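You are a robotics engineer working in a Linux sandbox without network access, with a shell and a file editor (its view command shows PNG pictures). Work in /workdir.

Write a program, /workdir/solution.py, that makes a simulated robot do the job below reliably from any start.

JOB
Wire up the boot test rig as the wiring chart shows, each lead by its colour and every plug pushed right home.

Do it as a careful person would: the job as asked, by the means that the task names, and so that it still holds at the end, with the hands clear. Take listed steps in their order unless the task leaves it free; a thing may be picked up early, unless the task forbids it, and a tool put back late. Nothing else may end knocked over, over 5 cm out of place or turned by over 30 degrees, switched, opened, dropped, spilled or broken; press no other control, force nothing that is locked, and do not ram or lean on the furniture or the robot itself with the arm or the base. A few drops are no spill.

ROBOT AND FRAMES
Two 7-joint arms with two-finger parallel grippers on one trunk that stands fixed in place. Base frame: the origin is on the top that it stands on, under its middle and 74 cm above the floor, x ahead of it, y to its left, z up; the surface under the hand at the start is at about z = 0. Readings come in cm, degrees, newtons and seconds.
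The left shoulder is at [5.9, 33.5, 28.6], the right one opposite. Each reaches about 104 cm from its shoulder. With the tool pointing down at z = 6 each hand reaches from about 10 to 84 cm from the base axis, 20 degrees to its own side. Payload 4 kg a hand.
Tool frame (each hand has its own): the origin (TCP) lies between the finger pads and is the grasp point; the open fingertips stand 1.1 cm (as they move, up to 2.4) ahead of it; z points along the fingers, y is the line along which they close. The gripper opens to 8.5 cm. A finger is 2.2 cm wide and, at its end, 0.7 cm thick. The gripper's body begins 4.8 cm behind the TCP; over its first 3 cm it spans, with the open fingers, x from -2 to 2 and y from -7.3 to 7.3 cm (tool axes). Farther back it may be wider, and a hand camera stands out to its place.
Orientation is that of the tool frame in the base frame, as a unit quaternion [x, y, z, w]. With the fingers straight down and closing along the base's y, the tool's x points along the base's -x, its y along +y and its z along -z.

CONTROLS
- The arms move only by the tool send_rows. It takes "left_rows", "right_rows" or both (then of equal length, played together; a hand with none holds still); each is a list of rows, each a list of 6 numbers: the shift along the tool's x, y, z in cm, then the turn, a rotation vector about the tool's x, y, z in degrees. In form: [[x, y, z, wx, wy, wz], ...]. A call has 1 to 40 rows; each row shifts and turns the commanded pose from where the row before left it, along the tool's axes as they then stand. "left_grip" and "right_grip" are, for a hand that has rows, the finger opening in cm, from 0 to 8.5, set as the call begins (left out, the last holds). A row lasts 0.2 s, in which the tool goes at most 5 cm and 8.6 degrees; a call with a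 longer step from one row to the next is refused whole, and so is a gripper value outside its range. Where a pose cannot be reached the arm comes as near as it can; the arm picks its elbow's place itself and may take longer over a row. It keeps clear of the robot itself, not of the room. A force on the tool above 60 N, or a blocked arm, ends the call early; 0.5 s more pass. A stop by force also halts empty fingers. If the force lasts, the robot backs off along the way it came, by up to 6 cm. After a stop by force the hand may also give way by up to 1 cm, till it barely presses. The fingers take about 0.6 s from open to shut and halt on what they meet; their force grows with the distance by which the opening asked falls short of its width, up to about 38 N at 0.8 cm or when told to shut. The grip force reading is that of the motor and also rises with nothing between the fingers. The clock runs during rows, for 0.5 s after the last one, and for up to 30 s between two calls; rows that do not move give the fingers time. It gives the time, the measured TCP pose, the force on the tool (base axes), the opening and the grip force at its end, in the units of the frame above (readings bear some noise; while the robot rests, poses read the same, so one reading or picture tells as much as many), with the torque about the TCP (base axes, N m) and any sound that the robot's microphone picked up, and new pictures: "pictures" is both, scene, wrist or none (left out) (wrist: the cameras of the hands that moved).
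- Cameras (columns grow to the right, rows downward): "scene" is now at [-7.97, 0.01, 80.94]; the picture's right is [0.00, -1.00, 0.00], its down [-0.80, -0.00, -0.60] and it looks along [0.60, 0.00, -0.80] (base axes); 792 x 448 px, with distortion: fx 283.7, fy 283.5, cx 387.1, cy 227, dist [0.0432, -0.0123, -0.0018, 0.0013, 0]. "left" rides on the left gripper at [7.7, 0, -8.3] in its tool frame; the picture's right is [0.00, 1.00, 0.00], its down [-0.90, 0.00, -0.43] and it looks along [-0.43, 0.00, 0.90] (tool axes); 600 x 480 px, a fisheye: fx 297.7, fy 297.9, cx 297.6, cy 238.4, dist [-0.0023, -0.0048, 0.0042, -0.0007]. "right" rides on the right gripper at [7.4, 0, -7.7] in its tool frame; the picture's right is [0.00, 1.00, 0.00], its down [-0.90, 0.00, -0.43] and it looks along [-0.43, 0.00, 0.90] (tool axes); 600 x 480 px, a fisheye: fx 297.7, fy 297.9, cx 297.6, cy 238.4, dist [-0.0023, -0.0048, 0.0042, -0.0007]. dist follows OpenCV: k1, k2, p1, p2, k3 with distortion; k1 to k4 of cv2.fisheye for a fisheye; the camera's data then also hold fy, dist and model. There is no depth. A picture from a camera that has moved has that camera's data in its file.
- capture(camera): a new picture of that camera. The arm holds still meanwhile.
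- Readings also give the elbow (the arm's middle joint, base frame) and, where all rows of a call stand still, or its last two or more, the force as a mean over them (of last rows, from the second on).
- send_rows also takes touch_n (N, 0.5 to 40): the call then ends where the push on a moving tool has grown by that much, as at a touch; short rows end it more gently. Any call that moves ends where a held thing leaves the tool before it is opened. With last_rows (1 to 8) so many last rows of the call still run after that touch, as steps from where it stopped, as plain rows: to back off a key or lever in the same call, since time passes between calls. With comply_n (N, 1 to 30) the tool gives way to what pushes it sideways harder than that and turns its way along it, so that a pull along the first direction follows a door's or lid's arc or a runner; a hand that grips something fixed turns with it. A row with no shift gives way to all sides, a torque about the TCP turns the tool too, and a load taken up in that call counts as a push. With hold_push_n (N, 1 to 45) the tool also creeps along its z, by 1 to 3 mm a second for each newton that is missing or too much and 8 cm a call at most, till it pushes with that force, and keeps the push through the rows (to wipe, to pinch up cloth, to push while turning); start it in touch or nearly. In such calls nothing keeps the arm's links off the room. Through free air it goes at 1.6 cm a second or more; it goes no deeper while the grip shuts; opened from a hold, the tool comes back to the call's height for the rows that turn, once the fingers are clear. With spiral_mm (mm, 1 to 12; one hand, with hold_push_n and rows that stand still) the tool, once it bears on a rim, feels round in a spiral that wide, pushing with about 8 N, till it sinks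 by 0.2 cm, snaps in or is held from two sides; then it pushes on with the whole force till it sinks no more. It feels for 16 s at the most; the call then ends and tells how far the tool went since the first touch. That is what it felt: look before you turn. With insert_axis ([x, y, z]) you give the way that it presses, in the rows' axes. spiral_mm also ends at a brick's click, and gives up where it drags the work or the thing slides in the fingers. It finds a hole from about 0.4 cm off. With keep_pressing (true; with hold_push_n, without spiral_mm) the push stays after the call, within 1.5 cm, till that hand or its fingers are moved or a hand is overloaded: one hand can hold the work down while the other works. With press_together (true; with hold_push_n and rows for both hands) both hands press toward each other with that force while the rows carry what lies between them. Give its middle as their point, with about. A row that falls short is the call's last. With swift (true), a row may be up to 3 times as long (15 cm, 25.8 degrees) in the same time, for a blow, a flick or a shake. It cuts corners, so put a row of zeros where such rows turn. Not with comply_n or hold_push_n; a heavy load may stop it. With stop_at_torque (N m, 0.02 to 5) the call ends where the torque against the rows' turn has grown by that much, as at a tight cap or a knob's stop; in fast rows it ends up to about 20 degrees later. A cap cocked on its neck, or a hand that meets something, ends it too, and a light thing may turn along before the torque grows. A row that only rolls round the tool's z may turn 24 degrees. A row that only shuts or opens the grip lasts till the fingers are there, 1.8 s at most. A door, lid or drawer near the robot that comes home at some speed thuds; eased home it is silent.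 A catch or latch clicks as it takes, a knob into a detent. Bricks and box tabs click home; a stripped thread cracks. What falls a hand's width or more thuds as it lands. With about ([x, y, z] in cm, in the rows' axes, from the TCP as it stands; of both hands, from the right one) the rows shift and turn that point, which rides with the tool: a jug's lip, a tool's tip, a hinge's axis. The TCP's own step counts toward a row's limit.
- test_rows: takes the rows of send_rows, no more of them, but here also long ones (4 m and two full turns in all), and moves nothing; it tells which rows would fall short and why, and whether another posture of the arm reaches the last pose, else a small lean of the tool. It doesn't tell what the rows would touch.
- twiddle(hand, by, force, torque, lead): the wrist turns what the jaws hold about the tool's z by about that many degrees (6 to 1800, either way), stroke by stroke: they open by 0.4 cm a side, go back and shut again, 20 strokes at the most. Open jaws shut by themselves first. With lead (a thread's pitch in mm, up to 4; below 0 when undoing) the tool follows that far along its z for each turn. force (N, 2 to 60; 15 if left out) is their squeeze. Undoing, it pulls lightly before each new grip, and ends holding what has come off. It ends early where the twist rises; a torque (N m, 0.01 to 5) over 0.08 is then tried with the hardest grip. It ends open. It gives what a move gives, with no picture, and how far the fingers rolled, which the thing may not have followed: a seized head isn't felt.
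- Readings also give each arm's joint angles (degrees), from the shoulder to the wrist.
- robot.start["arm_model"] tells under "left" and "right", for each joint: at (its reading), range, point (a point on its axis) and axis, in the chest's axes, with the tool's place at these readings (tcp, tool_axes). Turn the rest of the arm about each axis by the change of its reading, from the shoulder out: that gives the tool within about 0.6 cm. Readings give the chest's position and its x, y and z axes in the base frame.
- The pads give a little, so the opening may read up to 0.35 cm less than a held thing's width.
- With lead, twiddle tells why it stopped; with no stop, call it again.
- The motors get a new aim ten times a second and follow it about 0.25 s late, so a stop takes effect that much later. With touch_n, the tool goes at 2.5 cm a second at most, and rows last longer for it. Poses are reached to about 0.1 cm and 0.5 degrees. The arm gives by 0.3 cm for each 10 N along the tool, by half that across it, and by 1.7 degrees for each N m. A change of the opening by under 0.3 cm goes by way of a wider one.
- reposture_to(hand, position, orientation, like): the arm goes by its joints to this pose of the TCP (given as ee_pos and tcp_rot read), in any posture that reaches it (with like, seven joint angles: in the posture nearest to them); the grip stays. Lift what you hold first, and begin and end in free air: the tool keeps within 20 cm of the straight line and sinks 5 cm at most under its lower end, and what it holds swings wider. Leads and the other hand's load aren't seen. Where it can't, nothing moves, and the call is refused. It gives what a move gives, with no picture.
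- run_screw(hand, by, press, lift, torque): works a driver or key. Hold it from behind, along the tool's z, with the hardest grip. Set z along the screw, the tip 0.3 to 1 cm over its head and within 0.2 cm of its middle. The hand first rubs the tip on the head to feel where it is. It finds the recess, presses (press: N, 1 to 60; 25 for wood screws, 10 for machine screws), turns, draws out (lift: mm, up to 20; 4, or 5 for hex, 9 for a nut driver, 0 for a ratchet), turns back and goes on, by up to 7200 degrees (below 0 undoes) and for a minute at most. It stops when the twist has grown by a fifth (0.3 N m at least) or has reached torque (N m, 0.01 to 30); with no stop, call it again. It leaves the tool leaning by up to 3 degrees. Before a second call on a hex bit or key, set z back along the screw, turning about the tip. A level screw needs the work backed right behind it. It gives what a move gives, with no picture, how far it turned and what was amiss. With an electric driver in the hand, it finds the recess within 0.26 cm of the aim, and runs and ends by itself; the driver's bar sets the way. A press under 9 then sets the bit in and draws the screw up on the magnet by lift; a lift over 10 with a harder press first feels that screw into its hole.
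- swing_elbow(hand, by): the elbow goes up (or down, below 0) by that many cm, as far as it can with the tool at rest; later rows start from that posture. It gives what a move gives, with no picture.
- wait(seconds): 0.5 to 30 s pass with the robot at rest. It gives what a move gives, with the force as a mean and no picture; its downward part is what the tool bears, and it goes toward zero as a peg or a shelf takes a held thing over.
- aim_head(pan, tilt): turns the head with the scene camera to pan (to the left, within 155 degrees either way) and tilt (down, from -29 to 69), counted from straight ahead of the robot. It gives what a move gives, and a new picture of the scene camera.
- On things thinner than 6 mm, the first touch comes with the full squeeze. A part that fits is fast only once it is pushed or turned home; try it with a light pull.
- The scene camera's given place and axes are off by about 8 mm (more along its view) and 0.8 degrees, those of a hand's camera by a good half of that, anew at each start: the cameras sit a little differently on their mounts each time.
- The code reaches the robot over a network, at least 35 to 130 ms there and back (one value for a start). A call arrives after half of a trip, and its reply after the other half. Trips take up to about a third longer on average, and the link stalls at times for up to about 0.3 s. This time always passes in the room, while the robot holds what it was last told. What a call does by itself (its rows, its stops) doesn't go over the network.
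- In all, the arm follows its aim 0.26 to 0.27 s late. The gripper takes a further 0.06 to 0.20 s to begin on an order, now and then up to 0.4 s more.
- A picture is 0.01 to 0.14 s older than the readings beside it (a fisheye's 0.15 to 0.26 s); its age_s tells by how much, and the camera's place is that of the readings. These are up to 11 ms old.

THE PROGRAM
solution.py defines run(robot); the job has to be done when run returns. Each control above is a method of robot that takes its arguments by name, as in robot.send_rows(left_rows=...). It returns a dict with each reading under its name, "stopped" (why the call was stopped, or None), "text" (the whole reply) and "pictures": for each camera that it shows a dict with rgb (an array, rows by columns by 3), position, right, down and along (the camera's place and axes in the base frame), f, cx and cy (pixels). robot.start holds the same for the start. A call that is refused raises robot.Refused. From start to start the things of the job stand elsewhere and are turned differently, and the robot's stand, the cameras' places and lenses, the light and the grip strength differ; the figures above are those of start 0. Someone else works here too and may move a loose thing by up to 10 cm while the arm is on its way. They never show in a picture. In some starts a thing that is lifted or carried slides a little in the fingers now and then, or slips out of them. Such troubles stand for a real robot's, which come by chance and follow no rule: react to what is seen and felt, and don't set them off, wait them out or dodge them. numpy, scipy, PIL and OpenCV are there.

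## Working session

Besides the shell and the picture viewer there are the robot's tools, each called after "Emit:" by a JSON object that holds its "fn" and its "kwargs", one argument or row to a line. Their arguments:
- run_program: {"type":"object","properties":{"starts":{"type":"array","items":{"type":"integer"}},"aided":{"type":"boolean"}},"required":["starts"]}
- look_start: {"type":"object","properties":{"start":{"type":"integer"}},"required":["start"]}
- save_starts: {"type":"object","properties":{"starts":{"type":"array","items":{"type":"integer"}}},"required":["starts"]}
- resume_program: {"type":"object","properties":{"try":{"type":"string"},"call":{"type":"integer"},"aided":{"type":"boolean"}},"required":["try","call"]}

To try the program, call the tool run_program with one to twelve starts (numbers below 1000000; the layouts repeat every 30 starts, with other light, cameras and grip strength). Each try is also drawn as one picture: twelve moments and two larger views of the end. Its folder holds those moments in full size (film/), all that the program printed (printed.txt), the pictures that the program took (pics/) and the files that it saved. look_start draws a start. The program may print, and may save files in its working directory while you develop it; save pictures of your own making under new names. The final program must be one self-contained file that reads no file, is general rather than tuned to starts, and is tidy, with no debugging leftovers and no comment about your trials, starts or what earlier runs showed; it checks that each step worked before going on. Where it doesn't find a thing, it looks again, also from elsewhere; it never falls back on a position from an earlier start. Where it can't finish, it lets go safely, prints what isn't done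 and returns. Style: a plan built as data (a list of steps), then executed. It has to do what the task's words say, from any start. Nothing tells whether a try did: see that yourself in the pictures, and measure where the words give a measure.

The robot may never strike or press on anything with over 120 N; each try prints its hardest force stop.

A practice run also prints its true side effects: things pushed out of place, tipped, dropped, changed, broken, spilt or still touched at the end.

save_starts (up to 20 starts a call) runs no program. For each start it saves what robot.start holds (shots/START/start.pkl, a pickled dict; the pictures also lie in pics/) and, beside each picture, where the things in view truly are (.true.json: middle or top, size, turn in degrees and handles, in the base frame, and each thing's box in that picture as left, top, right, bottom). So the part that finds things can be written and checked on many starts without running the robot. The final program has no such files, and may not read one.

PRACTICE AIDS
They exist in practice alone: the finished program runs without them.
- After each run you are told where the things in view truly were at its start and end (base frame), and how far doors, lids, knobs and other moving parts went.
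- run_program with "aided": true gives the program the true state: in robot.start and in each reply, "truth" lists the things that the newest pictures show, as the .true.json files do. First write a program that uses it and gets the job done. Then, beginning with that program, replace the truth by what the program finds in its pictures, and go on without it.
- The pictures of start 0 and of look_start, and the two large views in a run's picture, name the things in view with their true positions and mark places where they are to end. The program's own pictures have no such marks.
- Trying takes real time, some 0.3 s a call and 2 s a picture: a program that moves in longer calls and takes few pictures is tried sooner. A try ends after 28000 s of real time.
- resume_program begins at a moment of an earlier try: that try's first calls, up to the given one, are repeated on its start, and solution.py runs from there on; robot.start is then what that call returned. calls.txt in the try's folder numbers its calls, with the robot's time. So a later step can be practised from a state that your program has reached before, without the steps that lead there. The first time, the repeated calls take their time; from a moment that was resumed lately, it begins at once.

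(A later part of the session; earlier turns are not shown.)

View /workdir/runs/014_start0/film.png

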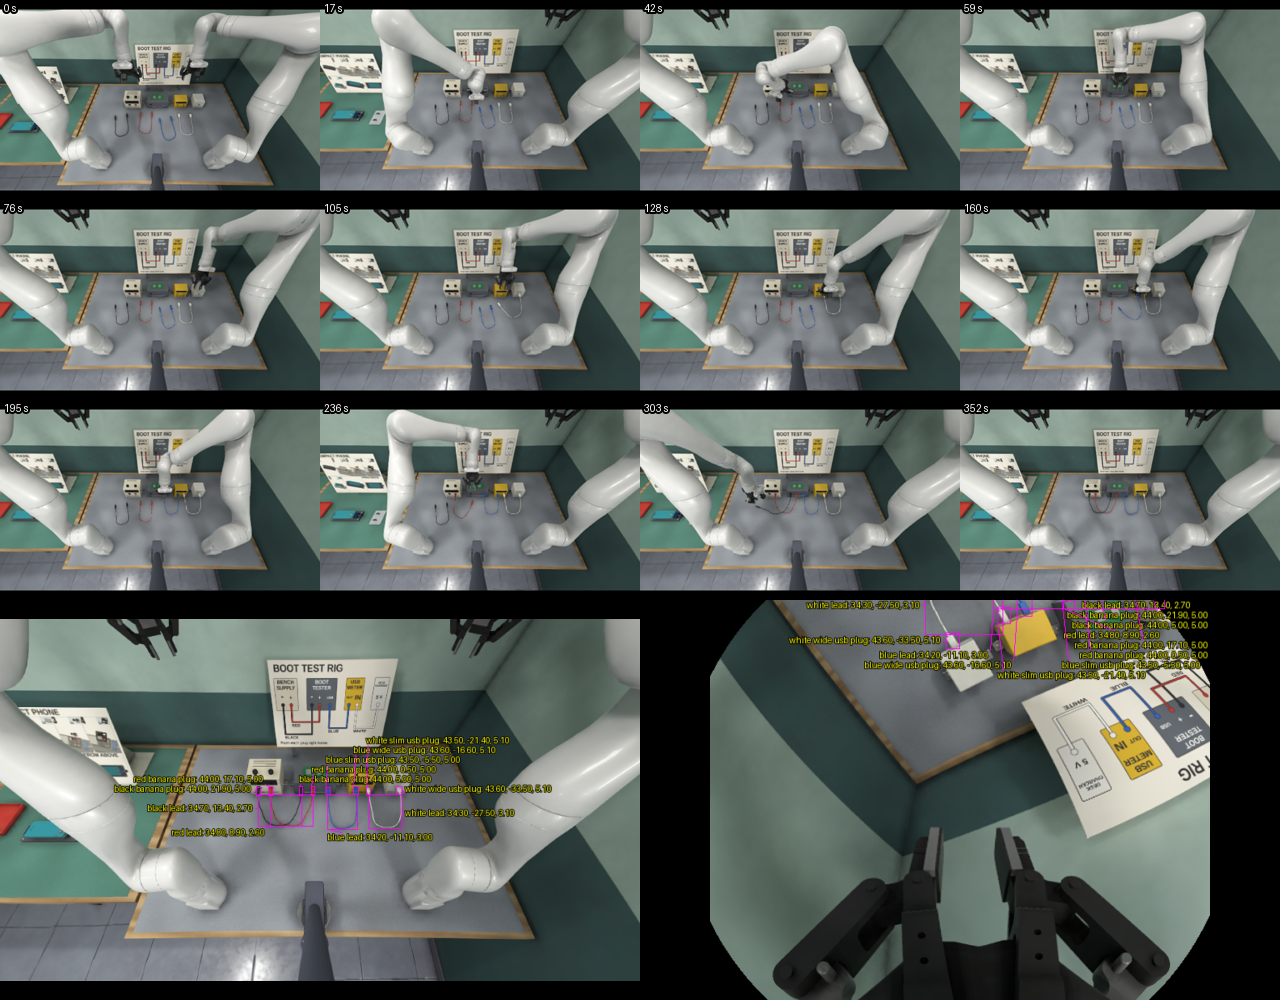

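```bash
cd /workdir; cut -c1-200 runs/014_start0/printed.txt | sed -n '150,400p' | grep -v 'SNAP\| n1 '
```

```text
   > take 1.3 
      .  169.7 r n5 [32.8  -2.87  3.97] yaw 35 w 2.27 F [ 0.3 -0.6 -0.1] q [ 30  38 -27 122  52  24 117]
      .  171.3 r n5 [32.84 -2.61  2.91] yaw 35 w 2.27 F [-0.1 -0.5  0. ] q [ 32  39 -26 122  53  23 115]
      .  173.8 r n6 [32.79 -2.68  2.55] yaw 36 w 1.62 F [0.9 0.3 1. ] q [ 32  40 -25 122  54  22 114] STOP stopped in row 5 (right hand): the force on the tool changed by as muc
     took True aim [32.88 -2.71  2.49]
      .  182.8 r n12 [41.84 -5.59  7.19] yaw -0 w 1.33 F [ 1.1 -0.5 -0.2] q [ 23  37 -26 110  37  36 106]
   > push_home tester USB 
      .  194.5 r n2 [42.94 -5.46  7.27] yaw 1 w 1.3 F [-1.6 -0.1  0. ] q [ 20  40 -29 104  35  43 112] STOP stopped in row 2 (right hand): it sank and bears again, or is held fro HEARD snap TEXT time:
      .  196.2 r n12 [42.93 -5.45  7.26] yaw 1 w 1.3 F [-0.1 -1.2  0.3] q [ 20  40 -29 104  35  43 111] STOP stopped in row 5 (right hand): the force on the tool changed by as muc
      .  199.5 r n6 [42.49 -5.43 15.26] yaw 1 w 2.29 F [-0.7  1.3  0.1] q [ 16  33 -35  99  28  54 117]
   > connect supply + 
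   > overview 14.366646598451144 
   > park right
      .  201.7 r n8 [43.62 -5.38 47.82] yaw 1 w 2.99 F [ 0.4  0.5 -0.2] q [ 21  26 -40  46  23 111 132]
      .  206.7 l n10 [42.46 14.32 17.08] yaw 0 w 2.65 F [ 0.6 -0.1  0.2] q [  6  38 -25  87   6  76 149]
   > loose_plugs red 
     plug supply + banana [40.12 13.19  0.6 ] -0 score 0.99 true banana err [0.02 0.09 0.  ] -0.0 tilt 90
     plug tester + banana [40.07  4.16  0.6 ] -1 score 0.99 true banana err [0.07 0.06 0.  ] -1.2 tilt 90
      .  209.8 l n7 [37.91 13.22 11.35] yaw -0 w 2.23 F [ 0.3  0.1 -0.3] q [ 22  23 -17 122  23  31 124]
   > take 1.2 
      .  212.3 l n5 [38.07 13.24  3.96] yaw -1 w 2.23 F [-0.7  0.3  0.5] q [ 30  33  -8 126  32  17 114]
      .  213.9 l n5 [38.09 13.21  2.86] yaw 0 w 2.23 F [0.6 0.7 0.4] q [ 31  35  -6 126  33  15 113]
      .  216.5 l n6 [38.1  13.19  2.56] yaw 0 w 1.56 F [-0.1 -1.1  0.5] q [ 31  35  -6 126  33  14 112] STOP stopped in row 5 (left hand): the force on the tool changed by as much
     took True aim [38.07 13.19  2.49]
      .  223.9 l n10 [40.88 17.17  6.99] yaw -1 w 1.23 F [ 0.2  0.1 -1.3] q [ 16  30 -15 124  30  23 125]
   > push_home supply + 
      .  229.1 l n2 [43.21 17.14  6.99] yaw -1 w 1.23 F [-1.  -0.9 -1.1] q [  8  34 -22 116  25  32 133] STOP stopped in row 2 (left hand): it sank and bears again, or is held from HEARD snap TEXT tim
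      .  230.5 l n12 [43.2  17.15  6.99] yaw -1 w 1.23 F [ 0.2 -0.4  0.3] q [  8  34 -22 116  25  32 133] STOP stopped in row 4 (left hand): the force on the tool changed by as much
      .  233.2 l n6 [42.61 17.11 15.06] yaw -1 w 2.24 F [-0.2 -0.1  0.3] q [  3  25 -29 112  19  45 139]
   > connect tester + 
   > overview 3.073491230248296 
      .  234.9 l n5 [42.38  2.94 17.05] yaw 0 w 2.64 F [-0.3  0.2 -0.3] q [ 17  45 -31  74   8  80 135]
   > loose_plugs red 
     plug tester + banana [40.1   3.63  0.6 ] -16 score 0.99 true banana err [-0.09  0.07  0.  ] -0.9 tilt 90
      .  238.0 l n7 [38.11  4.16 11.4 ] yaw -16 w 2.18 F [-0.2 -1.1 -0.4] q [ 25  30 -27 112  30  37 124]
   > take 1.2 
      .  240.4 l n5 [38.37  4.19  3.99] yaw -16 w 2.18 F [ 0.  -0.5  0.3] q [ 31  38 -19 115  38  26 116]
      .  242.0 l n5 [38.05  4.23  2.8 ] yaw -16 w 2.18 F [-0.1  0.3 -0.1] q [ 32  40 -17 116  40  24 114]
      .  244.5 l n6 [38.25  4.11  2.55] yaw -16 w 1.5 F [-0.2  0.3  1.1] q [ 32  40 -17 116  40  23 114] STOP stopped in row 5 (left hand): the force on the tool changed by as much
     took True aim [38.22  4.13  2.49]
      .  251.8 l n10 [40.89  0.65  7.01] yaw -0 w 1.18 F [ 0.   0.2 -0.1] q [ 33  39 -20 105  31  37 107]
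   > push_home tester + 
      .  257.4 l n2 [43.12  0.46  7.02] yaw -0 w 1.18 F [-0.5  0.4 -1.4] q [ 29  42 -23  98  29  44 113] STOP stopped in row 2 (left hand): it sank and bears again, or is held from HEARD snap TEXT tim
      .  258.6 l n12 [43.12  0.46  7.02] yaw -0 w 1.18 F [ 1.6 -0.1 -0.5] q [ 29  42 -23  98  29  44 113] STOP stopped in row 3 (left hand): the force on the tool changed by as much
      .  261.4 l n6 [42.52  0.64 15.06] yaw -0 w 2.24 F [ 0.6 -0.2  0.2] q [ 26  35 -28  94  24  54 116]
   > connect tester - 
   > overview 18.396732236794993 
      .  263.1 l n5 [42.78 18.05 17.12] yaw -0 w 2.66 F [-0.2  0.6  0.5] q [ -3  38 -33  89  11  76 148]
   > loose_plugs black 
     plug tester - banana [38.92 24.15  0.6 ] 12 score 0.93 true banana err [0.05 0.01 0.  ] -0.7 tilt 90
     plug supply - banana [36.92 32.86  0.6 ] 13 score 0.88 true banana err [ 0.03 -0.07  0.  ] -0.1 tilt 90
      .  266.1 l n7 [36.36 23.96 11.37] yaw 12 w 2.26 F [0.1 0.  0.1] q [  0  18 -25 132  27  28 120]
   > take 1.2 
      .  268.7 l n5 [36.71 23.73  3.82] yaw 12 w 2.26 F [-0.2 -0.3 -0.7] q [ 17  30  -5 136  44  10 103]
      .  270.1 l n4 [37.   23.63  2.98] yaw 12 w 2.26 F [-0.8 -0.5  0.1] q [ 20  32  -1 136  46   7 102]
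      .  272.9 l n7 [36.87 23.54  2.55] yaw 12 w 1.57 F [ 0.  -0.2  1.4] q [ 22  32   1 137  46   6 101] STOP stopped in row 6 (left hand): the force on the tool changed by as much
     took True aim [36.83 23.68  2.49]
      .  286.0 l n16 [40.82  5.02  6.94] yaw 0 w 1.2 F [-0.3  0.4 -0.3] q [ 25  37 -25 110  37  35 105]
   > push_home tester - 
      .  292.3 l n2 [43.17  4.98  7.04] yaw -0 w 1.2 F [-0.5 -0.5 -0.6] q [ 20  40 -28 104  34  41 112] STOP stopped in row 2 (left hand): it sank and bears again, or is held from HEARD snap TEXT time
      .  293.9 l n12 [43.17  4.97  7.04] yaw -0 w 1.2 F [0.9 0.5 0.1] q [ 20  40 -28 104  34  41 112] STOP stopped in row 5 (left hand): the force on the tool changed by as much
      .  297.1 l n6 [42.57  4.81 15.1 ] yaw -0 w 2.23 F [ 1.2 -1.1 -0.6] q [ 17  33 -34 100  28  52 117]
   > connect supply - 
   > overview 29.58782666506349 
      .  299.4 l n7 [42.33 29.84 17.06] yaw 10 w 2.64 F [-0.4 -0.6  0.8] q [-22  36 -36  95  13  75 152]
   > loose_plugs black 
     plug supply - banana [36.07 32.05  0.6 ] 69 score 0.86 true banana err [ 0.15 -0.06  0.  ] -0.2 tilt 90
      .  303.4 l n12 [35.41 29.89 11.29] yaw 69 w 2.24 F [ 0.5 -0.1  0.7] q [ -2  19 -19 131  26  34  73]
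   > take 1.2 
      .  305.9 l n5 [35.32 30.09  3.95] yaw 69 w 2.24 F [ 0.1  0.9 -0.1] q [  9  30  -6 136  40  18  57]
      .  307.5 l n5 [35.33 30.03  2.84] yaw 69 w 2.24 F [-0.2 -0.2 -0.3] q [ 11  32  -3 136  42  14  55]
      .  310.1 l n5 [35.39 29.99  2.54] yaw 70 w 1.45 F [0.4 0.2 0.3] q [ 12  33  -3 136  43  14  55] STOP stopped in row 5 (left hand): the force on the tool changed by as much
     took True aim [35.37 29.99  2.49]
      .  319.5 l n16 [40.84 21.98  7.01] yaw 0 w 1.17 F [-0.2 -0.6  0.2] q [ -5  32 -33 127  50  26 112]
   > push_home supply - 
      .  324.5 l n2 [43.11 21.91  6.96] yaw -0 w 1.17 F [-0.1 -0.6 -1.2] q [-10  36 -38 120  44  34 120] STOP stopped in row 2 (left hand): it sank and bears again, or is held from HEARD snap TEXT tim
      .  325.7 l n12 [43.11 21.91  6.96] yaw -0 w 1.17 F [-0.7 -0.4 -0.4] q [-10  36 -38 120  44  34 120] STOP stopped in row 3 (left hand): the force on the tool changed by as much
      .  329.0 l n6 [42.6  21.97 14.93] yaw 0 w 2.23 F [-1.1 -0.1  0.5] q [-18  28 -49 116  32  46 131]
   > inspect 
   > overview 13.542882533691632 
      .  330.6 l n5 [42.37 13.35 17.18] yaw 0 w 2.63 F [0.2 0.3 0.4] q [ -5  45 -50  85  20  80 133]
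   > plug_in black banana 
     in socket black (np.float32(0.73), 0.1, 'true banana err [0.07 0.04 0.03] -0.0 tilt 90')
   > plug_in red banana 
     in socket red (np.float32(0.96), 0.0, 'true banana err [-0.03  0.04  0.03] -0.0 tilt 90')
   > plug_in black banana 
     in socket black (np.float32(0.79), 0.1, 'true banana err [0.07 0.04 0.03] -0.0 tilt 91')
   > overview -7.457117466308368 
      .  334.3 l n6 [41.93 -7.45 17.29] yaw -0 w 2.63 F [-0.5  0.7 -0.4] q [ 23  57 -46  58  20  88 121]
   > plug_in red banana 
     in socket red (np.float32(0.96), 0.1, 'true banana err [0.07 0.04 0.03] -0.0 tilt 90')
   > plug_in blue wide 
     in socket blue (np.float32(0.97), 0.0, 'true wide err [ 0.04  0.04 -0.07] -0.0 tilt 88')
   > plug_in blue slim 
     in socket blue None
   > overview -2.457117466308368 
      .  337.4 l n3 [42.54 -2.38 16.87] yaw 0 w 2.63 F [0.5 0.2 0.3] q [ 16  54 -47  66  20  85 123]
   > plug_in blue slim 
     in socket blue (np.float32(0.9), 0.2, 'true slim err [-0.16  0.04  0.03] -0.0 tilt 89')
   > overview -27.457117466308368 
   > park left
      .  341.5 l n8 [43.57 -2.35 36.95] yaw 0 w 3.02 F [-0.3  0.8  0.4] q [ 30  45 -22  33   1 118 132]
      .  346.6 r n9 [ 42.46 -27.28  17.04] yaw -8 w 2.61 F [ 0.1  0.4 -0.2] q [ -8  33 -21  94   5  74 159]
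   > plug_in white slim 
     in socket white (np.float32(0.88), 0.1, 'true slim err [ 0.13  0.04 -0.07] -0.0 tilt 88')
   > plug_in blue wide 
     in socket blue (np.float32(0.95), 0.1, 'true wide err [ 0.14  0.04 -0.07] -0.0 tilt 88')
   > plug_in white wide 
     in socket white (np.float32(0.92), 0.1, 'true wide err [ 0.13  0.04 -0.07] -0.0 tilt 88')
   > socket_order 
     order []
   > socket_order 
     order []
   > park right
      .  349.9 r n8 [ 43.79 -27.52  42.43] yaw -8 w 3.02 F [ 0.1  0.1 -0.2] q [ -5  25 -18  57   1 118 160]
All eight plugs are home.
```

Emit:
{"fn": "run_program", "kwargs": {
  "starts": [2,7,8,15,18,22],
  "aided": true
}}

```text
start 2: the program ran to its end; ended at 546 s after 317 calls; force stops 0; side effects: none; picture: runs/015_start2/film.png
truly, at the start (base frame, cm): black lead middle [19.5, 21.3, 0.2]; black banana plug middle [30.1, 24.9, 0.6], turned -95.0 degrees; black banana plug middle [29.2, 15.9, 0.6], turned -95.0 degrees; red lead middle [14.3, 7.1, 0.2]; red banana plug middle [25.1, 10.0, 0.6], turned -98.0 degrees; red banana plug middle [23.8, 1.1, 0.6], turned -98.0 degrees; blue lead middle [11.7, -11.0, 0.2]; blue slim usb plug middle [21.1, -6.0, 0.4], turned -87.0 degrees; blue wide usb plug middle [21.7, -15.0, 0.5], turned -87.0 degrees; white lead middle [19.0, -32.3, 0.2]; white slim usb plug middle [27.4, -25.6, 0.4], turned -76.0 degrees; white wide usb plug middle [29.6, -34.3, 0.5], turned -76.0 degrees
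truly, at the end (base frame, cm): black lead middle [24.7, 8.4, 2.7]; black banana plug middle [34.0, 16.9, 5.0], turned -90.0 degrees; black banana plug middle [34.0, 0.0, 5.0], turned -90.0 degrees; red lead middle [24.7, 3.7, 2.6]; red banana plug middle [34.0, 12.1, 5.0], turned -90.0 degrees; red banana plug middle [34.0, -4.5, 5.0], turned -90.0 degrees; blue lead middle [24.2, -16.0, 3.1]; blue slim usb plug middle [33.5, -10.5, 5.1], turned -90.0 degrees; blue wide usb plug middle [33.6, -21.6, 5.1], turned -90.0 degrees; white lead middle [24.3, -32.5, 3.1]; white slim usb plug middle [33.5, -26.4, 5.1], turned -89.0 degrees; white wide usb plug middle [33.6, -38.5, 5.1], turned -90.0 degrees
 127] SNAP 36
   > plug_in red banana 
     in socket red (np.float32(0.97), 0.1, 'true banana err [ 0.15 -0.01  0.03] -0.0 tilt 90')
   > plug_in black banana 
     in socket black (np.float32(0.81), 0.1, 'true banana err [ 0.15 -0.01  0.03] -0.0 tilt 89')
   > overview -12.508809584820739 
      .  526.5 l n7 [ 31.98 -12.77  16.5 ] yaw -0 w 2.64 F [ 0.5 -0.2  0.2] q [ 30  54 -48  67  20  81 109]
      .  527.3 l n1 [ 31.97 -12.71  16.55] yaw -0 w 2.64 F [ 0.7  0.  -0.3] q [ 30  54 -49  67  19  80 109] SNAP 37
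   > plug_in red banana 
     in socket red (np.float32(0.98), 0.1, 'true banana err [ 0.14 -0.01  0.03] -0.0 tilt 90')
   > plug_in blue wide 
     in socket blue (np.float32(0.94), 0.0, 'true wide err [ 0.1  -0.01 -0.07] -0.0 tilt 88')
   > plug_in blue slim 
     in socket blue (np.float32(0.72), 0.7, 'true slim err [-0.59 -0.01 -0.07] -0.0 tilt 88')
   > overview -7.508809584820739 
      .  528.8 l n3 [32.65 -7.33 17.16] yaw 0 w 2.64 F [-0.1  0.8 -0.4] q [ 22  50 -50  76  18  77 111]
      .  529.6 l n1 [32.7  -7.34 17.15] yaw 0 w 2.64 F [0.8 0.  0.2] q [ 22  50 -50  76  19  78 111] SNAP 38
   > plug_in blue slim 
     in socket blue (np.float32(0.95), 0.0, 'true slim err [ 0.11 -0.01 -0.07] -0.0 tilt 88')
   > overview -32.50880958482074 
   > park left
      .  532.2 l n8 [40.38 -7.03 38.13] yaw 0 w 3.0 F [-0.3  0.7  0.4] q [ 32  47 -37  30  10 118 122]
      .  537.4 r n10 [ 32.52 -32.49  17.17] yaw -12 w 2.55 F [ 0.7  0.2 -0.9] q [-15  21 -15 114   1  66 166]
      .  538.2 r n1 [ 32.55 -32.48  17.22] yaw -12 w 2.55 F [-0.4  0.6  0. ] q [-15  21 -15 114   1  66 166] SNAP 39
   > plug_in blue wide 
     in socket blue (np.float32(0.93), 0.0, 'true wide err [ 0.1  -0.01 -0.07] -0.0 tilt 88')
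   > plug_in white wide 
     in socket white None
   > plug_in white slim 
     in socket white (np.float32(0.92), 0.0, 'true slim err [ 0.1  -0.04 -0.07] -1.0 tilt 88')
   > overview -27.50880958482074 
      .  540.4 r n3 [ 32.32 -27.56  16.9 ] yaw -8 w 2.55 F [ 0.7 -0.1  0.7] q [ -8  22 -19 114   1  65 162]
      .  541.9 r n1 [ 32.33 -27.46  16.89] yaw -8 w 2.55 F [-0.7 -0.3  0.2] q [ -8  22 -19 114   1  65 161] SNAP 40
   > plug_in white wide 
     in socket white (np.float32(0.93), 0.0, 'true wide err [ 0.09 -0.01 -0.07] -0.0 tilt 88')
   > socket_order 
     order []
   > socket_order 
     order []
   > park right
      .  544.2 r n8 [ 41.98 -27.53  43.17] yaw -8 w 2.98 F [-0.2  0.1  0.2] q [ -5  23 -18  60   0 117 160]
All eight plugs are home.

start 7: the program ran to its end; ended at 608 s after 353 calls; force stops 0; side effects: none; picture: runs/015_start7/film.png
truly, at the start (base frame, cm): black lead middle [23.4, 20.9, 0.2]; black banana plug middle [34.3, 23.0, 0.6], turned -103.0 degrees; black banana plug middle [32.2, 14.2, 0.6], turned -103.0 degrees; red lead middle [23.4, -7.2, 0.2]; red banana plug middle [32.1, -0.4, 0.6], turned -76.0 degrees; red banana plug middle [34.4, -9.1, 0.6], turned -76.0 degrees; blue lead middle [14.1, -8.3, 0.3]; blue slim usb plug middle [24.1, -4.4, 0.5], turned -92.0 degrees; blue wide usb plug middle [23.6, -13.4, 0.5], turned -94.0 degrees; white lead middle [21.7, -36.2, 0.2]; white slim usb plug middle [27.5, -27.2, 0.4], turned -57.0 degrees; white wide usb plug middle [32.4, -34.7, 0.5], turned -57.0 degrees
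truly, at the end (base frame, cm): black lead middle [29.7, 8.4, 2.7]; black banana plug middle [39.0, 16.9, 5.0], turned -90.0 degrees; black banana plug middle [39.0, 0.0, 5.0], turned -90.0 degrees; red lead middle [29.8, 3.1, 2.5]; red banana plug middle [39.0, 12.1, 5.0], turned -89.0 degrees; red banana plug middle [39.0, -4.5, 5.0], turned -90.0 degrees; blue lead middle [29.2, -16.1, 3.0]; blue slim usb plug middle [38.5, -10.5, 5.1], turned -90.0 degrees; blue wide usb plug middle [38.6, -21.6, 5.0], turned -91.0 degrees; white lead middle [29.3, -32.5, 3.1]; white slim usb plug middle [38.5, -26.4, 5.1], turned -90.0 degrees; white wide usb plug middle [38.6, -38.5, 5.1], turned -90.0 degrees
.1 tilt 90')
   > overview 13.594158089959992 
      .  585.6 l n3 [37.41 13.63 16.97] yaw -0 w 2.62 F [ 0.1  0.1 -0.4] q [  1  35 -36  96   9  71 141]
      .  586.4 l n1 [37.4  13.58 16.96] yaw -0 w 2.62 F [ 0.3 -0.3 -0.1] q [  2  35 -36  96   9  71 141] SNAP 52
   > plug_in red banana 
     in socket red (np.float32(0.76), 0.6, 'true banana err [-0.58  0.09  0.05] -1.1 tilt 90')
   > overview -12.405841910040008 
      .  589.4 l n7 [ 37.46 -12.45  17.  ] yaw -0 w 2.62 F [-0.2 -0.9 -0.1] q [ 34  54 -33  58   9  85 121]
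      .  590.9 l n1 [ 37.44 -12.52  17.02] yaw -0 w 2.62 F [0.3 0.7 0.1] q [ 34  54 -33  58   9  85 121] SNAP 53
   > plug_in blue slim 
     in socket blue (np.float32(0.74), 0.6, 'true slim err [-0.53  0.09 -0.05] -0.1 tilt 88')
   > plug_in blue wide 
     in socket blue (np.float32(0.98), 0.0, 'true wide err [0.05 0.12 0.05] 0.9 tilt 89')
   > plug_in red banana 
     in socket red (np.float32(0.97), 0.1, 'true banana err [0.1  0.09 0.05] -0.1 tilt 90')
   > overview -7.405841910040008 
      .  592.5 l n3 [37.39 -7.3  17.08] yaw -0 w 2.62 F [-0.5 -0.1  0.9] q [ 28  48 -33  69   8  80 124]
      .  593.3 l n1 [37.39 -7.29 17.01] yaw 0 w 2.62 F [0.7 0.8 0.1] q [ 28  49 -33  68   8  81 124] SNAP 54
   > plug_in blue slim 
     in socket blue None
   > loose_plugs blue 
   > overview -32.40584191004001 
   > park left
      .  595.4 l n8 [41.46 -7.18 36.07] yaw -0 w 3.01 F [-0.1 -0.1  0.3] q [ 35  48 -26  29   4 117 126]
      .  600.8 r n9 [ 37.46 -32.29  17.04] yaw -12 w 2.61 F [ 0.2 -0.3 -0.1] q [-12  26 -14 105   2  69 165]
      .  601.5 r n1 [ 37.48 -32.31  17.08] yaw -13 w 2.61 F [-0.7  0.3 -0.1] q [-12  26 -14 105   2  69 165] SNAP 55
   > plug_in blue wide 
     in socket blue (np.float32(0.94), 0.1, 'true wide err [0.15 0.12 0.05] 0.9 tilt 89')
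   > plug_in white slim 
     in socket white (np.float32(0.91), 0.1, 'true slim err [ 0.15  0.09 -0.05] -0.1 tilt 87')
   > plug_in white wide 
     in socket white None
   > overview -27.40584191004001 
      .  603.0 r n3 [ 37.35 -27.36  17.  ] yaw -7 w 2.61 F [-0.7  0.1 -0.3] q [ -6  27 -17 104   2  69 162]
      .  603.7 r n1 [ 37.35 -27.41  17.01] yaw -7 w 2.61 F [0.4 0.2 0. ] q [ -7  27 -17 104   2  69 162] SNAP 56
   > plug_in white wide 
     in socket white (np.float32(0.96), 0.0, 'true wide err [ 0.04  0.09 -0.05] -0.1 tilt 89')
   > park right
      .  605.9 r n8 [ 42.79 -27.46  42.9 ] yaw -7 w 3.05 F [ 0.3 -0.1 -0.8] q [ -5  24 -17  58   0 117 161]
Not done: red in supply +

start 8: the program ran to its end; ended at 430 s after 223 calls; force stops 0; side effects: none; picture: runs/015_start8/film.png
truly, at the start (base frame, cm): black lead middle [12.0, 18.0, 0.2]; black banana plug middle [22.5, 21.9, 0.6], turned -93.0 degrees; black banana plug middle [21.9, 12.9, 0.6], turned -93.0 degrees; red lead middle [19.6, -5.9, 0.2]; red banana plug middle [28.9, 0.3, 0.6], turned -80.0 degrees; red banana plug middle [30.5, -8.5, 0.6], turned -80.0 degrees; blue lead middle [25.2, -16.6, 0.2]; blue slim usb plug middle [35.9, -17.7, 0.4], turned -121.0 degrees; blue wide usb plug middle [31.4, -25.5, 0.5], turned -121.0 degrees; white lead middle [20.4, -32.1, 0.2]; white slim usb plug middle [31.1, -32.3, 0.4], turned -116.0 degrees; white wide usb plug middle [27.2, -40.4, 0.5], turned -116.0 degrees
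truly, at the end (base frame, cm): black lead middle [29.7, 8.4, 2.8]; black banana plug middle [39.0, 16.9, 5.0], turned -90.0 degrees; black banana plug middle [39.0, 0.0, 5.0], turned -90.0 degrees; red lead middle [29.8, 3.9, 2.6]; red banana plug middle [39.0, 12.1, 5.0], turned -90.0 degrees; red banana plug middle [39.0, -4.5, 5.0], turned -90.0 degrees; blue lead middle [29.2, -16.1, 3.1]; blue slim usb plug middle [38.5, -10.5, 5.0], turned -90.0 degrees; blue wide usb plug middle [38.6, -21.6, 5.1], turned -90.0 degrees; white lead middle [29.3, -32.5, 3.1]; white slim usb plug middle [38.5, -26.4, 5.0], turned -90.0 degrees; white wide usb plug middle [38.6, -38.5, 5.1], turned -90.0 degrees
3.01 | left_grasp_force: 0.0 | left_joint angles: [-7.2
      .  412.7 r n12 [ 38.25 -38.53   7.17] yaw 0 w 1.62 F [ 0.1 -0.5  0.5] q [-35  34 -35 121  30  40 159] STOP stopped in row 6 (right hand): the force on the tool changed by as muc
      .  413.9 r n1 [ 38.25 -38.53   7.17] yaw 0 w 2.6 F [-0.5  0.3  0.3] q [-35  34 -35 121  30  40 159]
      .  415.7 r n6 [ 37.69 -38.54  15.18] yaw 0 w 2.6 F [-0.3  0.5  0.1] q [-45  26 -47 116  23  54 165]
   > inspect 
   > overview 8.527388134166676 
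      .  418.8 r n11 [37.19  8.48 17.09] yaw 0 w 2.6 F [-0.1  1.   0.7] q [ 25  53 -45  66  17  82 117]
      .  419.6 r n1 [37.22  8.43 17.11] yaw 0 w 2.6 F [-0.4  0.3  0.2] q [ 25  53 -45  66  17  83 117] SNAP 31
   > plug_in red banana 
     in socket red (np.float32(0.94), 0.0, 'true banana err [-0.08  0.03  0.01] 0.0 tilt 90')
   > plug_in black banana 
     in socket black (np.float32(0.72), 0.1, 'true banana err [0.02 0.03 0.01] 0.0 tilt 90')
   > plug_in black banana 
     in socket black (np.float32(0.77), 0.1, 'true banana err [0.02 0.03 0.01] 0.0 tilt 89')
   > overview -12.472611865833324 
      .  421.7 r n6 [ 37.38 -12.46  17.14] yaw 0 w 2.6 F [ 0.3 -0.4  0.5] q [ -4  40 -49  95  17  73 132]
      .  422.5 r n1 [ 37.39 -12.46  17.14] yaw -0 w 2.6 F [0.1 0.  0.1] q [ -4  40 -49  94  17  74 131] SNAP 32
   > plug_in blue slim 
     in socket blue (np.float32(0.96), 0.1, 'true slim err [-0.1   0.03  0.02] 0.0 tilt 89')
   > plug_in blue wide 
     in socket blue (np.float32(0.97), 0.0, 'true wide err [-0.    0.03 -0.08] 0.0 tilt 87')
   > plug_in red banana 
     in socket red (np.float32(0.92), 0.1, 'true banana err [0.02 0.03 0.01] 0.0 tilt 89')
   > overview -32.47261186583332 
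      .  424.8 r n6 [ 37.39 -32.45  16.92] yaw -12 w 2.6 F [-0.1 -0.2  0.4] q [-34  34 -46 104  17  71 148]
      .  425.6 r n1 [ 37.4  -32.45  16.92] yaw -13 w 2.6 F [0.5 0.5 0.7] q [-34  34 -46 104  17  71 148] SNAP 33
   > plug_in white slim 
     in socket white (np.float32(0.87), 0.1, 'true slim err [0.1  0.03 0.02] 0.0 tilt 89')
   > plug_in blue wide 
     in socket blue (np.float32(0.97), 0.1, 'true wide err [ 0.1   0.03 -0.08] 0.0 tilt 87')
   > plug_in white wide 
     in socket white (np.float32(0.75), 0.2, 'true wide err [-0.2   0.03 -0.08] 0.0 tilt 87')
   > socket_order 
     order []
   > socket_order 
     order []
   > park right
      .  428.5 r n8 [ 42.8  -32.44  42.68] yaw -12 w 3.01 F [-0.1  1.  -0.5] q [-18  25 -28  59   4 118 159]
All eight plugs are home.

start 15: the program ran to its end; ended at 704 s after 363 calls; force stops 0; side effects: none; picture: runs/015_start15/film.png
truly, at the start (base frame, cm): black lead middle [29.3, 22.3, 0.2]; black banana plug middle [39.0, 27.7, 0.6], turned -85.0 degrees; black banana plug middle [39.8, 18.7, 0.6], turned -85.0 degrees; red lead middle [21.1, -2.7, 0.2]; red banana plug middle [32.2, -4.2, 0.6], turned -122.0 degrees; red banana plug middle [27.4, -11.9, 0.6], turned -122.0 degrees; blue lead middle [24.8, -20.5, 0.2]; blue slim usb plug middle [35.3, -18.3, 0.4], turned -103.0 degrees; blue wide usb plug middle [33.4, -27.1, 0.5], turned -103.0 degrees; white lead middle [19.4, -35.8, 0.2]; white slim usb plug middle [29.9, -37.5, 0.4], turned -125.0 degrees; white wide usb plug middle [24.9, -45.0, 0.5], turned -125.0 degrees
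truly, at the end (base frame, cm): black lead middle [29.8, 3.3, 2.7]; black banana plug middle [39.0, 11.9, 5.0], turned -90.0 degrees; black banana plug middle [39.0, -5.0, 5.0], turned -90.0 degrees; red lead middle [29.8, -1.2, 2.5]; red banana plug middle [39.0, 7.1, 5.0], turned -90.0 degrees; red banana plug middle [39.0, -9.5, 5.0], turned -90.0 degrees; blue lead middle [29.3, -21.1, 2.7]; blue slim usb plug middle [38.5, -15.5, 5.0], turned -90.0 degrees; blue wide usb plug middle [38.6, -26.6, 5.1], turned -90.0 degrees; white lead middle [29.3, -37.4, 2.9]; white slim usb plug middle [38.5, -31.4, 5.0], turned -90.0 degrees; white wide usb plug middle [38.6, -43.5, 5.1], turned -90.0 degrees
-0.0 tilt 90')
   > overview 8.447146038017825 
      .  682.8 l n3 [37.41  8.58 16.92] yaw 0 w 2.6 F [-0.6 -0.8  0.1] q [  5  40 -42  91  12  73 132]
      .  683.6 l n1 [37.42  8.53 16.92] yaw 0 w 2.6 F [0.2 0.2 0.9] q [  5  40 -42  91  12  73 132] SNAP 53
   > plug_in red banana 
     in socket red (np.float32(0.76), 0.3, 'true banana err [-0.27 -0.05  0.08] -0.0 tilt 90')
   > overview -17.552853961982173 
   > park left
      .  686.3 l n8 [42.57  8.71 40.98] yaw 0 w 2.97 F [0.5 0.  0. ] q [ 15  35 -31  47   4 118 138]
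      .  691.4 r n10 [ 37.27 -17.53  16.98] yaw -0 w 2.61 F [ 0.7 -0.5  0.5] q [  5  30 -22 100   3  70 152]
      .  692.3 r n1 [ 37.29 -17.56  17.02] yaw -0 w 2.61 F [ 0.4  0.  -0.4] q [  5  30 -22 100   3  70 152] SNAP 54
   > plug_in red banana 
     in socket red (np.float32(0.95), 0.2, 'true banana err [ 0.22 -0.05  0.08] -0.0 tilt 90')
   > plug_in blue wide 
     in socket blue (np.float32(0.98), 0.0, 'true wide err [ 0.07 -0.05 -0.02] -0.0 tilt 88')
   > plug_in blue slim 
     in socket blue None
   > overview -12.552853961982173 
      .  693.8 r n3 [ 37.53 -12.62  16.96] yaw 0 w 2.61 F [-0.2  0.2  0.3] q [ 11  33 -21  95   1  71 148]
      .  694.7 r n1 [ 37.53 -12.64  16.96] yaw 0 w 2.61 F [ 0.8 -0.6  0.4] q [ 11  33 -22  95   1  71 148] SNAP 55
   > plug_in blue slim 
     in socket blue (np.float32(0.74), 0.5, 'true slim err [-0.42 -0.05  0.08] -0.0 tilt 91')
   > overview -37.55285396198217 
      .  697.1 r n7 [ 37.38 -37.55  17.16] yaw -18 w 2.61 F [ 0.  -0.4  0.1] q [-19  26 -12 104   2  70 169]
      .  698.0 r n1 [ 37.39 -37.55  17.17] yaw -18 w 2.61 F [ 0.  -0.3 -0.1] q [-19  26 -12 104   2  70 169] SNAP 56
   > plug_in white wide 
     in socket white None
   > plug_in white slim 
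     in socket white (np.float32(0.92), 0.0, 'true slim err [ 0.07 -0.05  0.08] -0.0 tilt 90')
   > plug_in blue wide 
     in socket blue (np.float32(0.94), 0.0, 'true wide err [ 0.07 -0.05 -0.02] -0.0 tilt 88')
   > overview -32.55285396198217 
      .  699.5 r n3 [ 37.38 -32.59  16.91] yaw -13 w 2.61 F [-1.1 -0.3 -0.2] q [-13  26 -15 105   2  69 165]
      .  700.3 r n1 [ 37.4  -32.63  16.94] yaw -13 w 2.61 F [-0.1  2.1  0.4] q [-14  26 -15 105   2  69 165] SNAP 57
   > plug_in white wide 
     in socket white (np.float32(0.94), 0.0, 'true wide err [ 0.06 -0.05 -0.02] -0.0 tilt 88')
   > park right
      .  702.5 r n8 [ 42.88 -32.49  42.88] yaw -12 w 3.04 F [-0.6  0.7  0.1] q [-11  23 -15  59   0 118 164]
Not done: blue in tester USB

start 18: the program ran to its end; ended at 467 s after 273 calls; force stops 0; side effects: none; picture: runs/015_start18/film.png
truly, at the start (base frame, cm): black lead middle [28.5, 20.2, 0.2]; black banana plug middle [38.3, 25.6, 0.6], turned -85.0 degrees; black banana plug middle [39.0, 16.6, 0.6], turned -85.0 degrees; red lead middle [21.8, 3.2, 0.2]; red banana plug middle [31.4, 8.9, 0.6], turned -83.0 degrees; red banana plug middle [32.5, 0.0, 0.6], turned -83.0 degrees; blue lead middle [27.4, -16.7, 0.3]; blue slim usb plug middle [37.2, -12.5, 0.4], turned -92.0 degrees; blue wide usb plug middle [37.1, -21.5, 0.5], turned -94.0 degrees; white lead middle [29.3, -18.2, 0.2]; white slim usb plug middle [40.2, -17.8, 0.4], turned -112.0 degrees; white wide usb plug middle [36.5, -26.1, 0.5], turned -106.0 degrees
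truly, at the end (base frame, cm): black lead middle [34.8, 13.3, 2.6]; black banana plug middle [44.0, 21.9, 5.0], turned -90.0 degrees; black banana plug middle [44.0, 5.0, 5.0], turned -90.0 degrees; red lead middle [34.7, 8.9, 2.8]; red banana plug middle [44.0, 17.1, 5.0], turned -90.0 degrees; red banana plug middle [44.0, 0.5, 5.0], turned -91.0 degrees; blue lead middle [34.3, -11.1, 2.8]; blue slim usb plug middle [43.5, -5.5, 5.0], turned -90.0 degrees; blue wide usb plug middle [43.6, -16.6, 5.0], turned -90.0 degrees; white lead middle [34.2, -27.5, 3.2]; white slim usb plug middle [43.5, -21.4, 5.1], turned -90.0 degrees; white wide usb plug middle [43.6, -33.5, 5.1], turned -90.0 degrees
: 2.99 | left_grasp_force: 0.0 | left_joint angles: [-7.7,
      .  447.7 r n13 [ 43.15 -21.4    7.36] yaw 0 w 1.26 F [ 1.   0.1 -0.4] q [ -3  34 -29 118  31  33 133] STOP stopped in row 7 (right hand): the force on the tool changed by as muc
      .  448.7 r n1 [ 43.16 -21.4    7.36] yaw 0 w 2.3 F [ 0.6  0.3 -0.4] q [ -3  34 -29 117  30  34 134]
      .  450.6 r n6 [ 42.45 -21.52  15.42] yaw 0 w 2.3 F [ 0.6 -0.2  0.3] q [-10  25 -37 113  22  47 141]
   > inspect 
   > overview 13.559355499588277 
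      .  454.0 r n9 [42.35 13.56 16.9 ] yaw -0 w 2.61 F [1.  0.5 0.2] q [ 34  61 -37  43  15  94 122]
      .  455.6 r n1 [42.35 13.56 16.9 ] yaw -0 w 2.61 F [1.7 0.6 0.9] q [ 34  61 -37  43  15  94 122] SNAP 35
   > plug_in black banana 
     in socket black (np.float32(0.78), 0.1, 'true banana err [0.05 0.06 0.02] -0.1 tilt 90')
   > plug_in black banana 
     in socket black (np.float32(0.71), 0.1, 'true banana err [0.03 0.06 0.02] -0.1 tilt 90')
   > plug_in red banana 
     in socket red (np.float32(0.96), 0.1, 'true banana err [0.04 0.06 0.02] -0.1 tilt 90')
   > overview -7.440644500411723 
      .  458.1 r n6 [42.14 -7.38 17.03] yaw 0 w 2.61 F [0.5 0.3 0.2] q [  7  44 -39  81  13  78 134]
      .  458.9 r n1 [42.14 -7.37 17.02] yaw -0 w 2.61 F [-0.9  0.7  0.2] q [  8  44 -39  81  14  79 134] SNAP 36
   > plug_in blue wide 
     in socket blue (np.float32(0.98), 0.0, 'true wide err [-0.02  0.06  0.02] -0.1 tilt 89')
   > plug_in red banana 
     in socket red (np.float32(0.91), 0.1, 'true banana err [0.02 0.08 0.02] 0.9 tilt 89')
   > plug_in blue slim 
     in socket blue (np.float32(0.88), 0.3, 'true slim err [-0.31  0.06  0.02] -0.1 tilt 90')
   > overview -27.44064450041172 
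      .  461.3 r n6 [ 42.47 -27.55  17.09] yaw -7 w 2.61 F [0.6 0.  0.2] q [-19  37 -37  94  14  75 150]
      .  462.1 r n1 [ 42.5  -27.49  17.08] yaw -7 w 2.61 F [-0.1 -0.1 -0.1] q [-18  37 -37  94  14  75 150] SNAP 37
   > plug_in blue wide 
     in socket blue (np.float32(0.95), 0.1, 'true wide err [0.08 0.06 0.02] -0.1 tilt 89')
   > plug_in white wide 
     in socket white (np.float32(0.96), 0.0, 'true wide err [-0.04  0.06 -0.08] -0.1 tilt 87')
   > plug_in white slim 
     in socket white (np.float32(0.93), 0.0, 'true slim err [-0.03  0.06 -0.08] -0.1 tilt 87')
   > socket_order 
     order []
   > socket_order 
     order []
   > park right
      .  465.1 r n8 [ 43.87 -27.21  42.07] yaw -7 w 3.02 F [-0.4 -0.2 -0.3] q [-10  27 -30  57   5 117 156]
All eight plugs are home.

start 22: the program ran to its end; ended at 441 s after 242 calls; force stops 0; side effects: none; picture: runs/015_start22/film.png
truly, at the start (base frame, cm): black lead middle [15.3, 20.5, 0.2]; black banana plug middle [24.2, 27.2, 0.6], turned -77.0 degrees; black banana plug middle [26.2, 18.4, 0.6], turned -77.0 degrees; red lead middle [21.4, -1.4, 0.3]; red banana plug middle [28.1, 7.9, 0.6], turned -58.0 degrees; red banana plug middle [32.4, -0.7, 0.6], turned -62.0 degrees; blue lead middle [30.2, 0.3, 0.2]; blue slim usb plug middle [40.8, 1.5, 0.4], turned -108.0 degrees; blue wide usb plug middle [38.2, -7.1, 0.5], turned -108.0 degrees; white lead middle [28.2, -18.8, 0.2]; white slim usb plug middle [37.9, -14.2, 0.4], turned -90.0 degrees; white wide usb plug middle [38.1, -23.2, 0.5], turned -90.0 degrees
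truly, at the end (base frame, cm): black lead middle [34.7, 13.3, 2.6]; black banana plug middle [44.0, 21.9, 5.0], turned -90.0 degrees; black banana plug middle [44.0, 5.0, 5.0], turned -90.0 degrees; red lead middle [34.8, 8.9, 2.5]; red banana plug middle [44.0, 17.1, 5.0], turned -90.0 degrees; red banana plug middle [44.0, 0.5, 5.0], turned -90.0 degrees; blue lead middle [34.3, -11.0, 2.7]; blue slim usb plug middle [43.5, -5.5, 5.0], turned -90.0 degrees; blue wide usb plug middle [43.6, -16.6, 5.0], turned -90.0 degrees; white lead middle [34.3, -27.5, 2.9]; white slim usb plug middle [43.5, -21.4, 5.1], turned -90.0 degrees; white wide usb plug middle [43.6, -33.5, 5.0], turned -90.0 degrees

     in socket red (np.float32(0.75), 0.4, 'true banana err [-0.45  0.08 -0.03] 0.0 tilt 90')
   > overview 18.575313271522084 
   > park right
      .  416.7 r n8 [42.88 13.43 30.45] yaw -0 w 3.03 F [-0.5  0.5  0.2] q [ 41  59 -28  16   8 118 125]
      .  422.7 l n10 [42.53 18.57 17.01] yaw 0 w 2.62 F [-0.1 -0.1  0.4] q [  4  35 -20  90   4  75 155]
      .  423.4 l n1 [42.54 18.59 16.98] yaw 0 w 2.62 F [ 0.2  0.2 -0.1] q [  4  35 -20  90   4  75 155] SNAP 33
   > plug_in red banana 
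     in socket red (np.float32(0.96), 0.0, 'true banana err [-0.05  0.08 -0.03] 0.0 tilt 90')
   > overview -7.424686728477917 
      .  425.9 l n7 [41.97 -7.25 17.03] yaw -0 w 2.62 F [ 0.7 -0.1  0.2] q [ 31  51 -22  59   2  86 132]
      .  426.6 l n1 [42.07 -7.28 17.07] yaw -0 w 2.62 F [ 0.  -0.2  0.6] q [ 31  51 -22  59   2  86 132] SNAP 34
   > plug_in blue wide 
     in socket blue (np.float32(0.98), 0.0, 'true wide err [ 0.02  0.08 -0.03] 0.0 tilt 90')
   > plug_in blue slim 
     in socket blue (np.float32(0.8), 0.5, 'true slim err [-0.48  0.08 -0.03] 0.0 tilt 90')
   > plug_in red banana 
     in socket red (np.float32(0.94), 0.1, 'true banana err [ 0.05  0.08 -0.03] 0.0 tilt 89')
   > overview -2.4246867284779174 
      .  428.0 l n3 [42.42 -2.52 17.02] yaw 0 w 2.62 F [ 0.4 -0.4  0.7] q [ 26  47 -22  67   3  83 135]
      .  428.8 l n1 [42.4 -2.5 17. ] yaw 0 w 2.62 F [-0.4  0.7  0.1] q [ 26  48 -22  67   3  83 135] SNAP 35
   > plug_in blue slim 
     in socket blue (np.float32(0.93), 0.2, 'true slim err [-0.18  0.08 -0.03] 0.0 tilt 90')
   > overview -27.42468672847792 
   > park left
      .  430.7 l n8 [43.2  -2.53 37.21] yaw 0 w 3.05 F [ 0.  -0.4  0.4] q [ 30  44 -22  34   1 117 132]
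      .  435.9 r n9 [ 42.37 -27.42  17.16] yaw -7 w 2.62 F [-0.2  0.5  0.5] q [ -8  33 -19  94   4  74 160]
      .  436.7 r n1 [ 42.35 -27.43  17.24] yaw -7 w 2.62 F [0.1 0.5 0.4] q [ -8  32 -19  95   4  74 160] SNAP 36
   > plug_in blue wide 
     in socket blue (np.float32(0.96), 0.0, 'true wide err [ 0.02  0.08 -0.03] 0.0 tilt 90')
   > plug_in white wide 
     in socket white (np.float32(0.71), 0.3, 'true wide err [-0.28  0.08 -0.03] 0.0 tilt 90')
   > plug_in white slim 
     in socket white (np.float32(0.88), 0.0, 'true slim err [ 0.02  0.08 -0.13] 0.0 tilt 88')
   > socket_order 
     order []
   > socket_order 
     order []
   > park right
      .  439.6 r n8 [ 43.66 -27.31  43.43] yaw -7 w 3.03 F [ 0.6 -0.3  0.2] q [-12  26 -32  56   5 118 155]
All eight plugs are home.
```

```bash
cd /workdir; for s in 2 7 8 15 18 22; do echo "=== $s"; grep -n -E '^[A-Z]|> (connect|shift|give_back|push_again|inspect)|ELBOW|cpu|took False' runs/015_start$s/printed.txt | cut -c1-170; done
```

```text
=== 2
70:   > connect tester + 
93:   > connect supply + 
115:   > connect tester - 
142:   > connect supply - 
150:   > shift supply - by_cable=False 
167:Plug black into supply -: its plug lay out of reach
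171:   > connect supply - 
200:   > connect charger 5V 
207:   > shift charger 5V by_cable=False 
221:Plug white into charger 5V: its plug lay out of reach
225:   > connect charger 5V 
252:   > connect meter IN 
258:   > shift meter IN by_cable=False 
275:Plug white into meter IN: its plug lay out of reach
279:   > connect meter IN 
310:   > connect meter OUT 
330:     took False aim [ 21.03 -15.05   2.49]
331:   > shift meter OUT by_cable=True 
346:Plug blue into meter OUT: something lay in the fingers' way
350:   > connect meter OUT 
377:   > connect tester USB 
400:   > inspect 
453:All eight plugs are home.
=== 7
71:   > connect supply + 
94:   > connect tester + 
115:   > connect tester - 
138:   > connect supply - 
159:   > connect meter OUT 
185:   > connect tester USB 
193:   > shift tester USB by_cable=True 
207:Plug blue into tester USB: something lay in the fingers' way
211:   > connect tester USB 
221:   > shift tester USB by_cable=True 
231:Plug blue into tester USB: the fingers closed to 0.12 cm on what should be 0.4 cm wide
235:   > connect tester USB 
245:   > shift tester USB by_cable=True 
259:Plug blue into tester USB: something lay in the fingers' way
263:   > connect tester USB 
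286:   > connect charger 5V 
311:   > connect meter IN 
317:   > shift meter IN by_cable=False 
333:Plug white into meter IN: its plug lay out of reach
337:   > connect meter IN 
364:   > inspect 
412:   > connect supply + 
420:   > push_again supply + 
431:   > inspect 
479:   > connect supply + 
486:   > push_again supply + 
497:   > inspect 
545:Not done: red in supply +
=== 8
70:   > connect supply + 
93:   > connect tester + 
114:   > connect tester - 
139:   > connect supply - 
165:   > connect tester USB 
188:   > connect meter OUT 
211:   > connect meter IN 
237:   > connect charger 5V 
245:   > shift charger 5V by_cable=False 
259:Plug white into charger 5V: its plug lay out of reach
263:   > connect charger 5V 
287:   > inspect 
321:All eight plugs are home.
=== 15
67:   > connect supply + 
90:   > connect tester + 
112:   > connect tester - 
121:Plug black into tester -: its plug wasn't where it had been seen
125:   > connect tester - 
172:   > connect supply - 
178:   > shift supply - by_cable=False 
195:Plug black into supply -: its plug lay out of reach
199:   > connect supply - 
225:   > connect tester USB 
249:   > connect meter OUT 
272:   > connect meter IN 
298:   > give_back meter IN 
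299:Plug white into meter IN: the left arm fell short of its aim
303:   > connect meter IN 
313:   > push_again meter IN 
325:   > connect charger 5V 
333:   > shift charger 5V by_cable=False 
347:Plug white into charger 5V: its plug lay out of reach
351:   > connect charger 5V 
375:   > inspect 
420:   > connect supply + 
428:   > push_again supply + 
439:   > connect tester USB 
448:   > push_again tester USB 
459:   > inspect 
501:   > connect tester USB 
509:   > push_again tester USB 
520:   > inspect 
567:Not done: blue in tester USB
=== 18
71:   > connect tester - 
94:   > connect supply - 
116:   > connect supply + 
125:   > shift supply + by_cable=True 
140:Plug red into supply +: something lay in the fingers' way
144:   > connect supply + 
169:   > connect tester + 
191:   > connect tester USB 
215:   > connect meter OUT 
240:   > connect charger 5V 
257:     took False aim [ 35.75 -25.8    2.45]
258:   > shift charger 5V by_cable=True 
274:Plug white into charger 5V: something lay in the fingers' way
278:   > connect charger 5V 
305:   > connect meter IN 
311:   > shift meter IN by_cable=False 
328:Plug white into meter IN: its plug lay out of reach
332:   > connect meter IN 
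358:   > inspect 
392:All eight plugs are home.
=== 22
71:   > connect charger 5V 
98:   > connect meter IN 
119:   > connect meter OUT 
135:     took False aim [37.42 -6.7   2.49]
136:   > shift meter OUT by_cable=True 
153:Plug blue into meter OUT: something lay in the fingers' way
157:   > connect meter OUT 
183:   > connect tester USB 
204:   > connect supply + 
227:   > connect tester + 
249:   > connect tester - 
274:   > connect supply - 
299:   > inspect 
347:All eight plugs are home.
```

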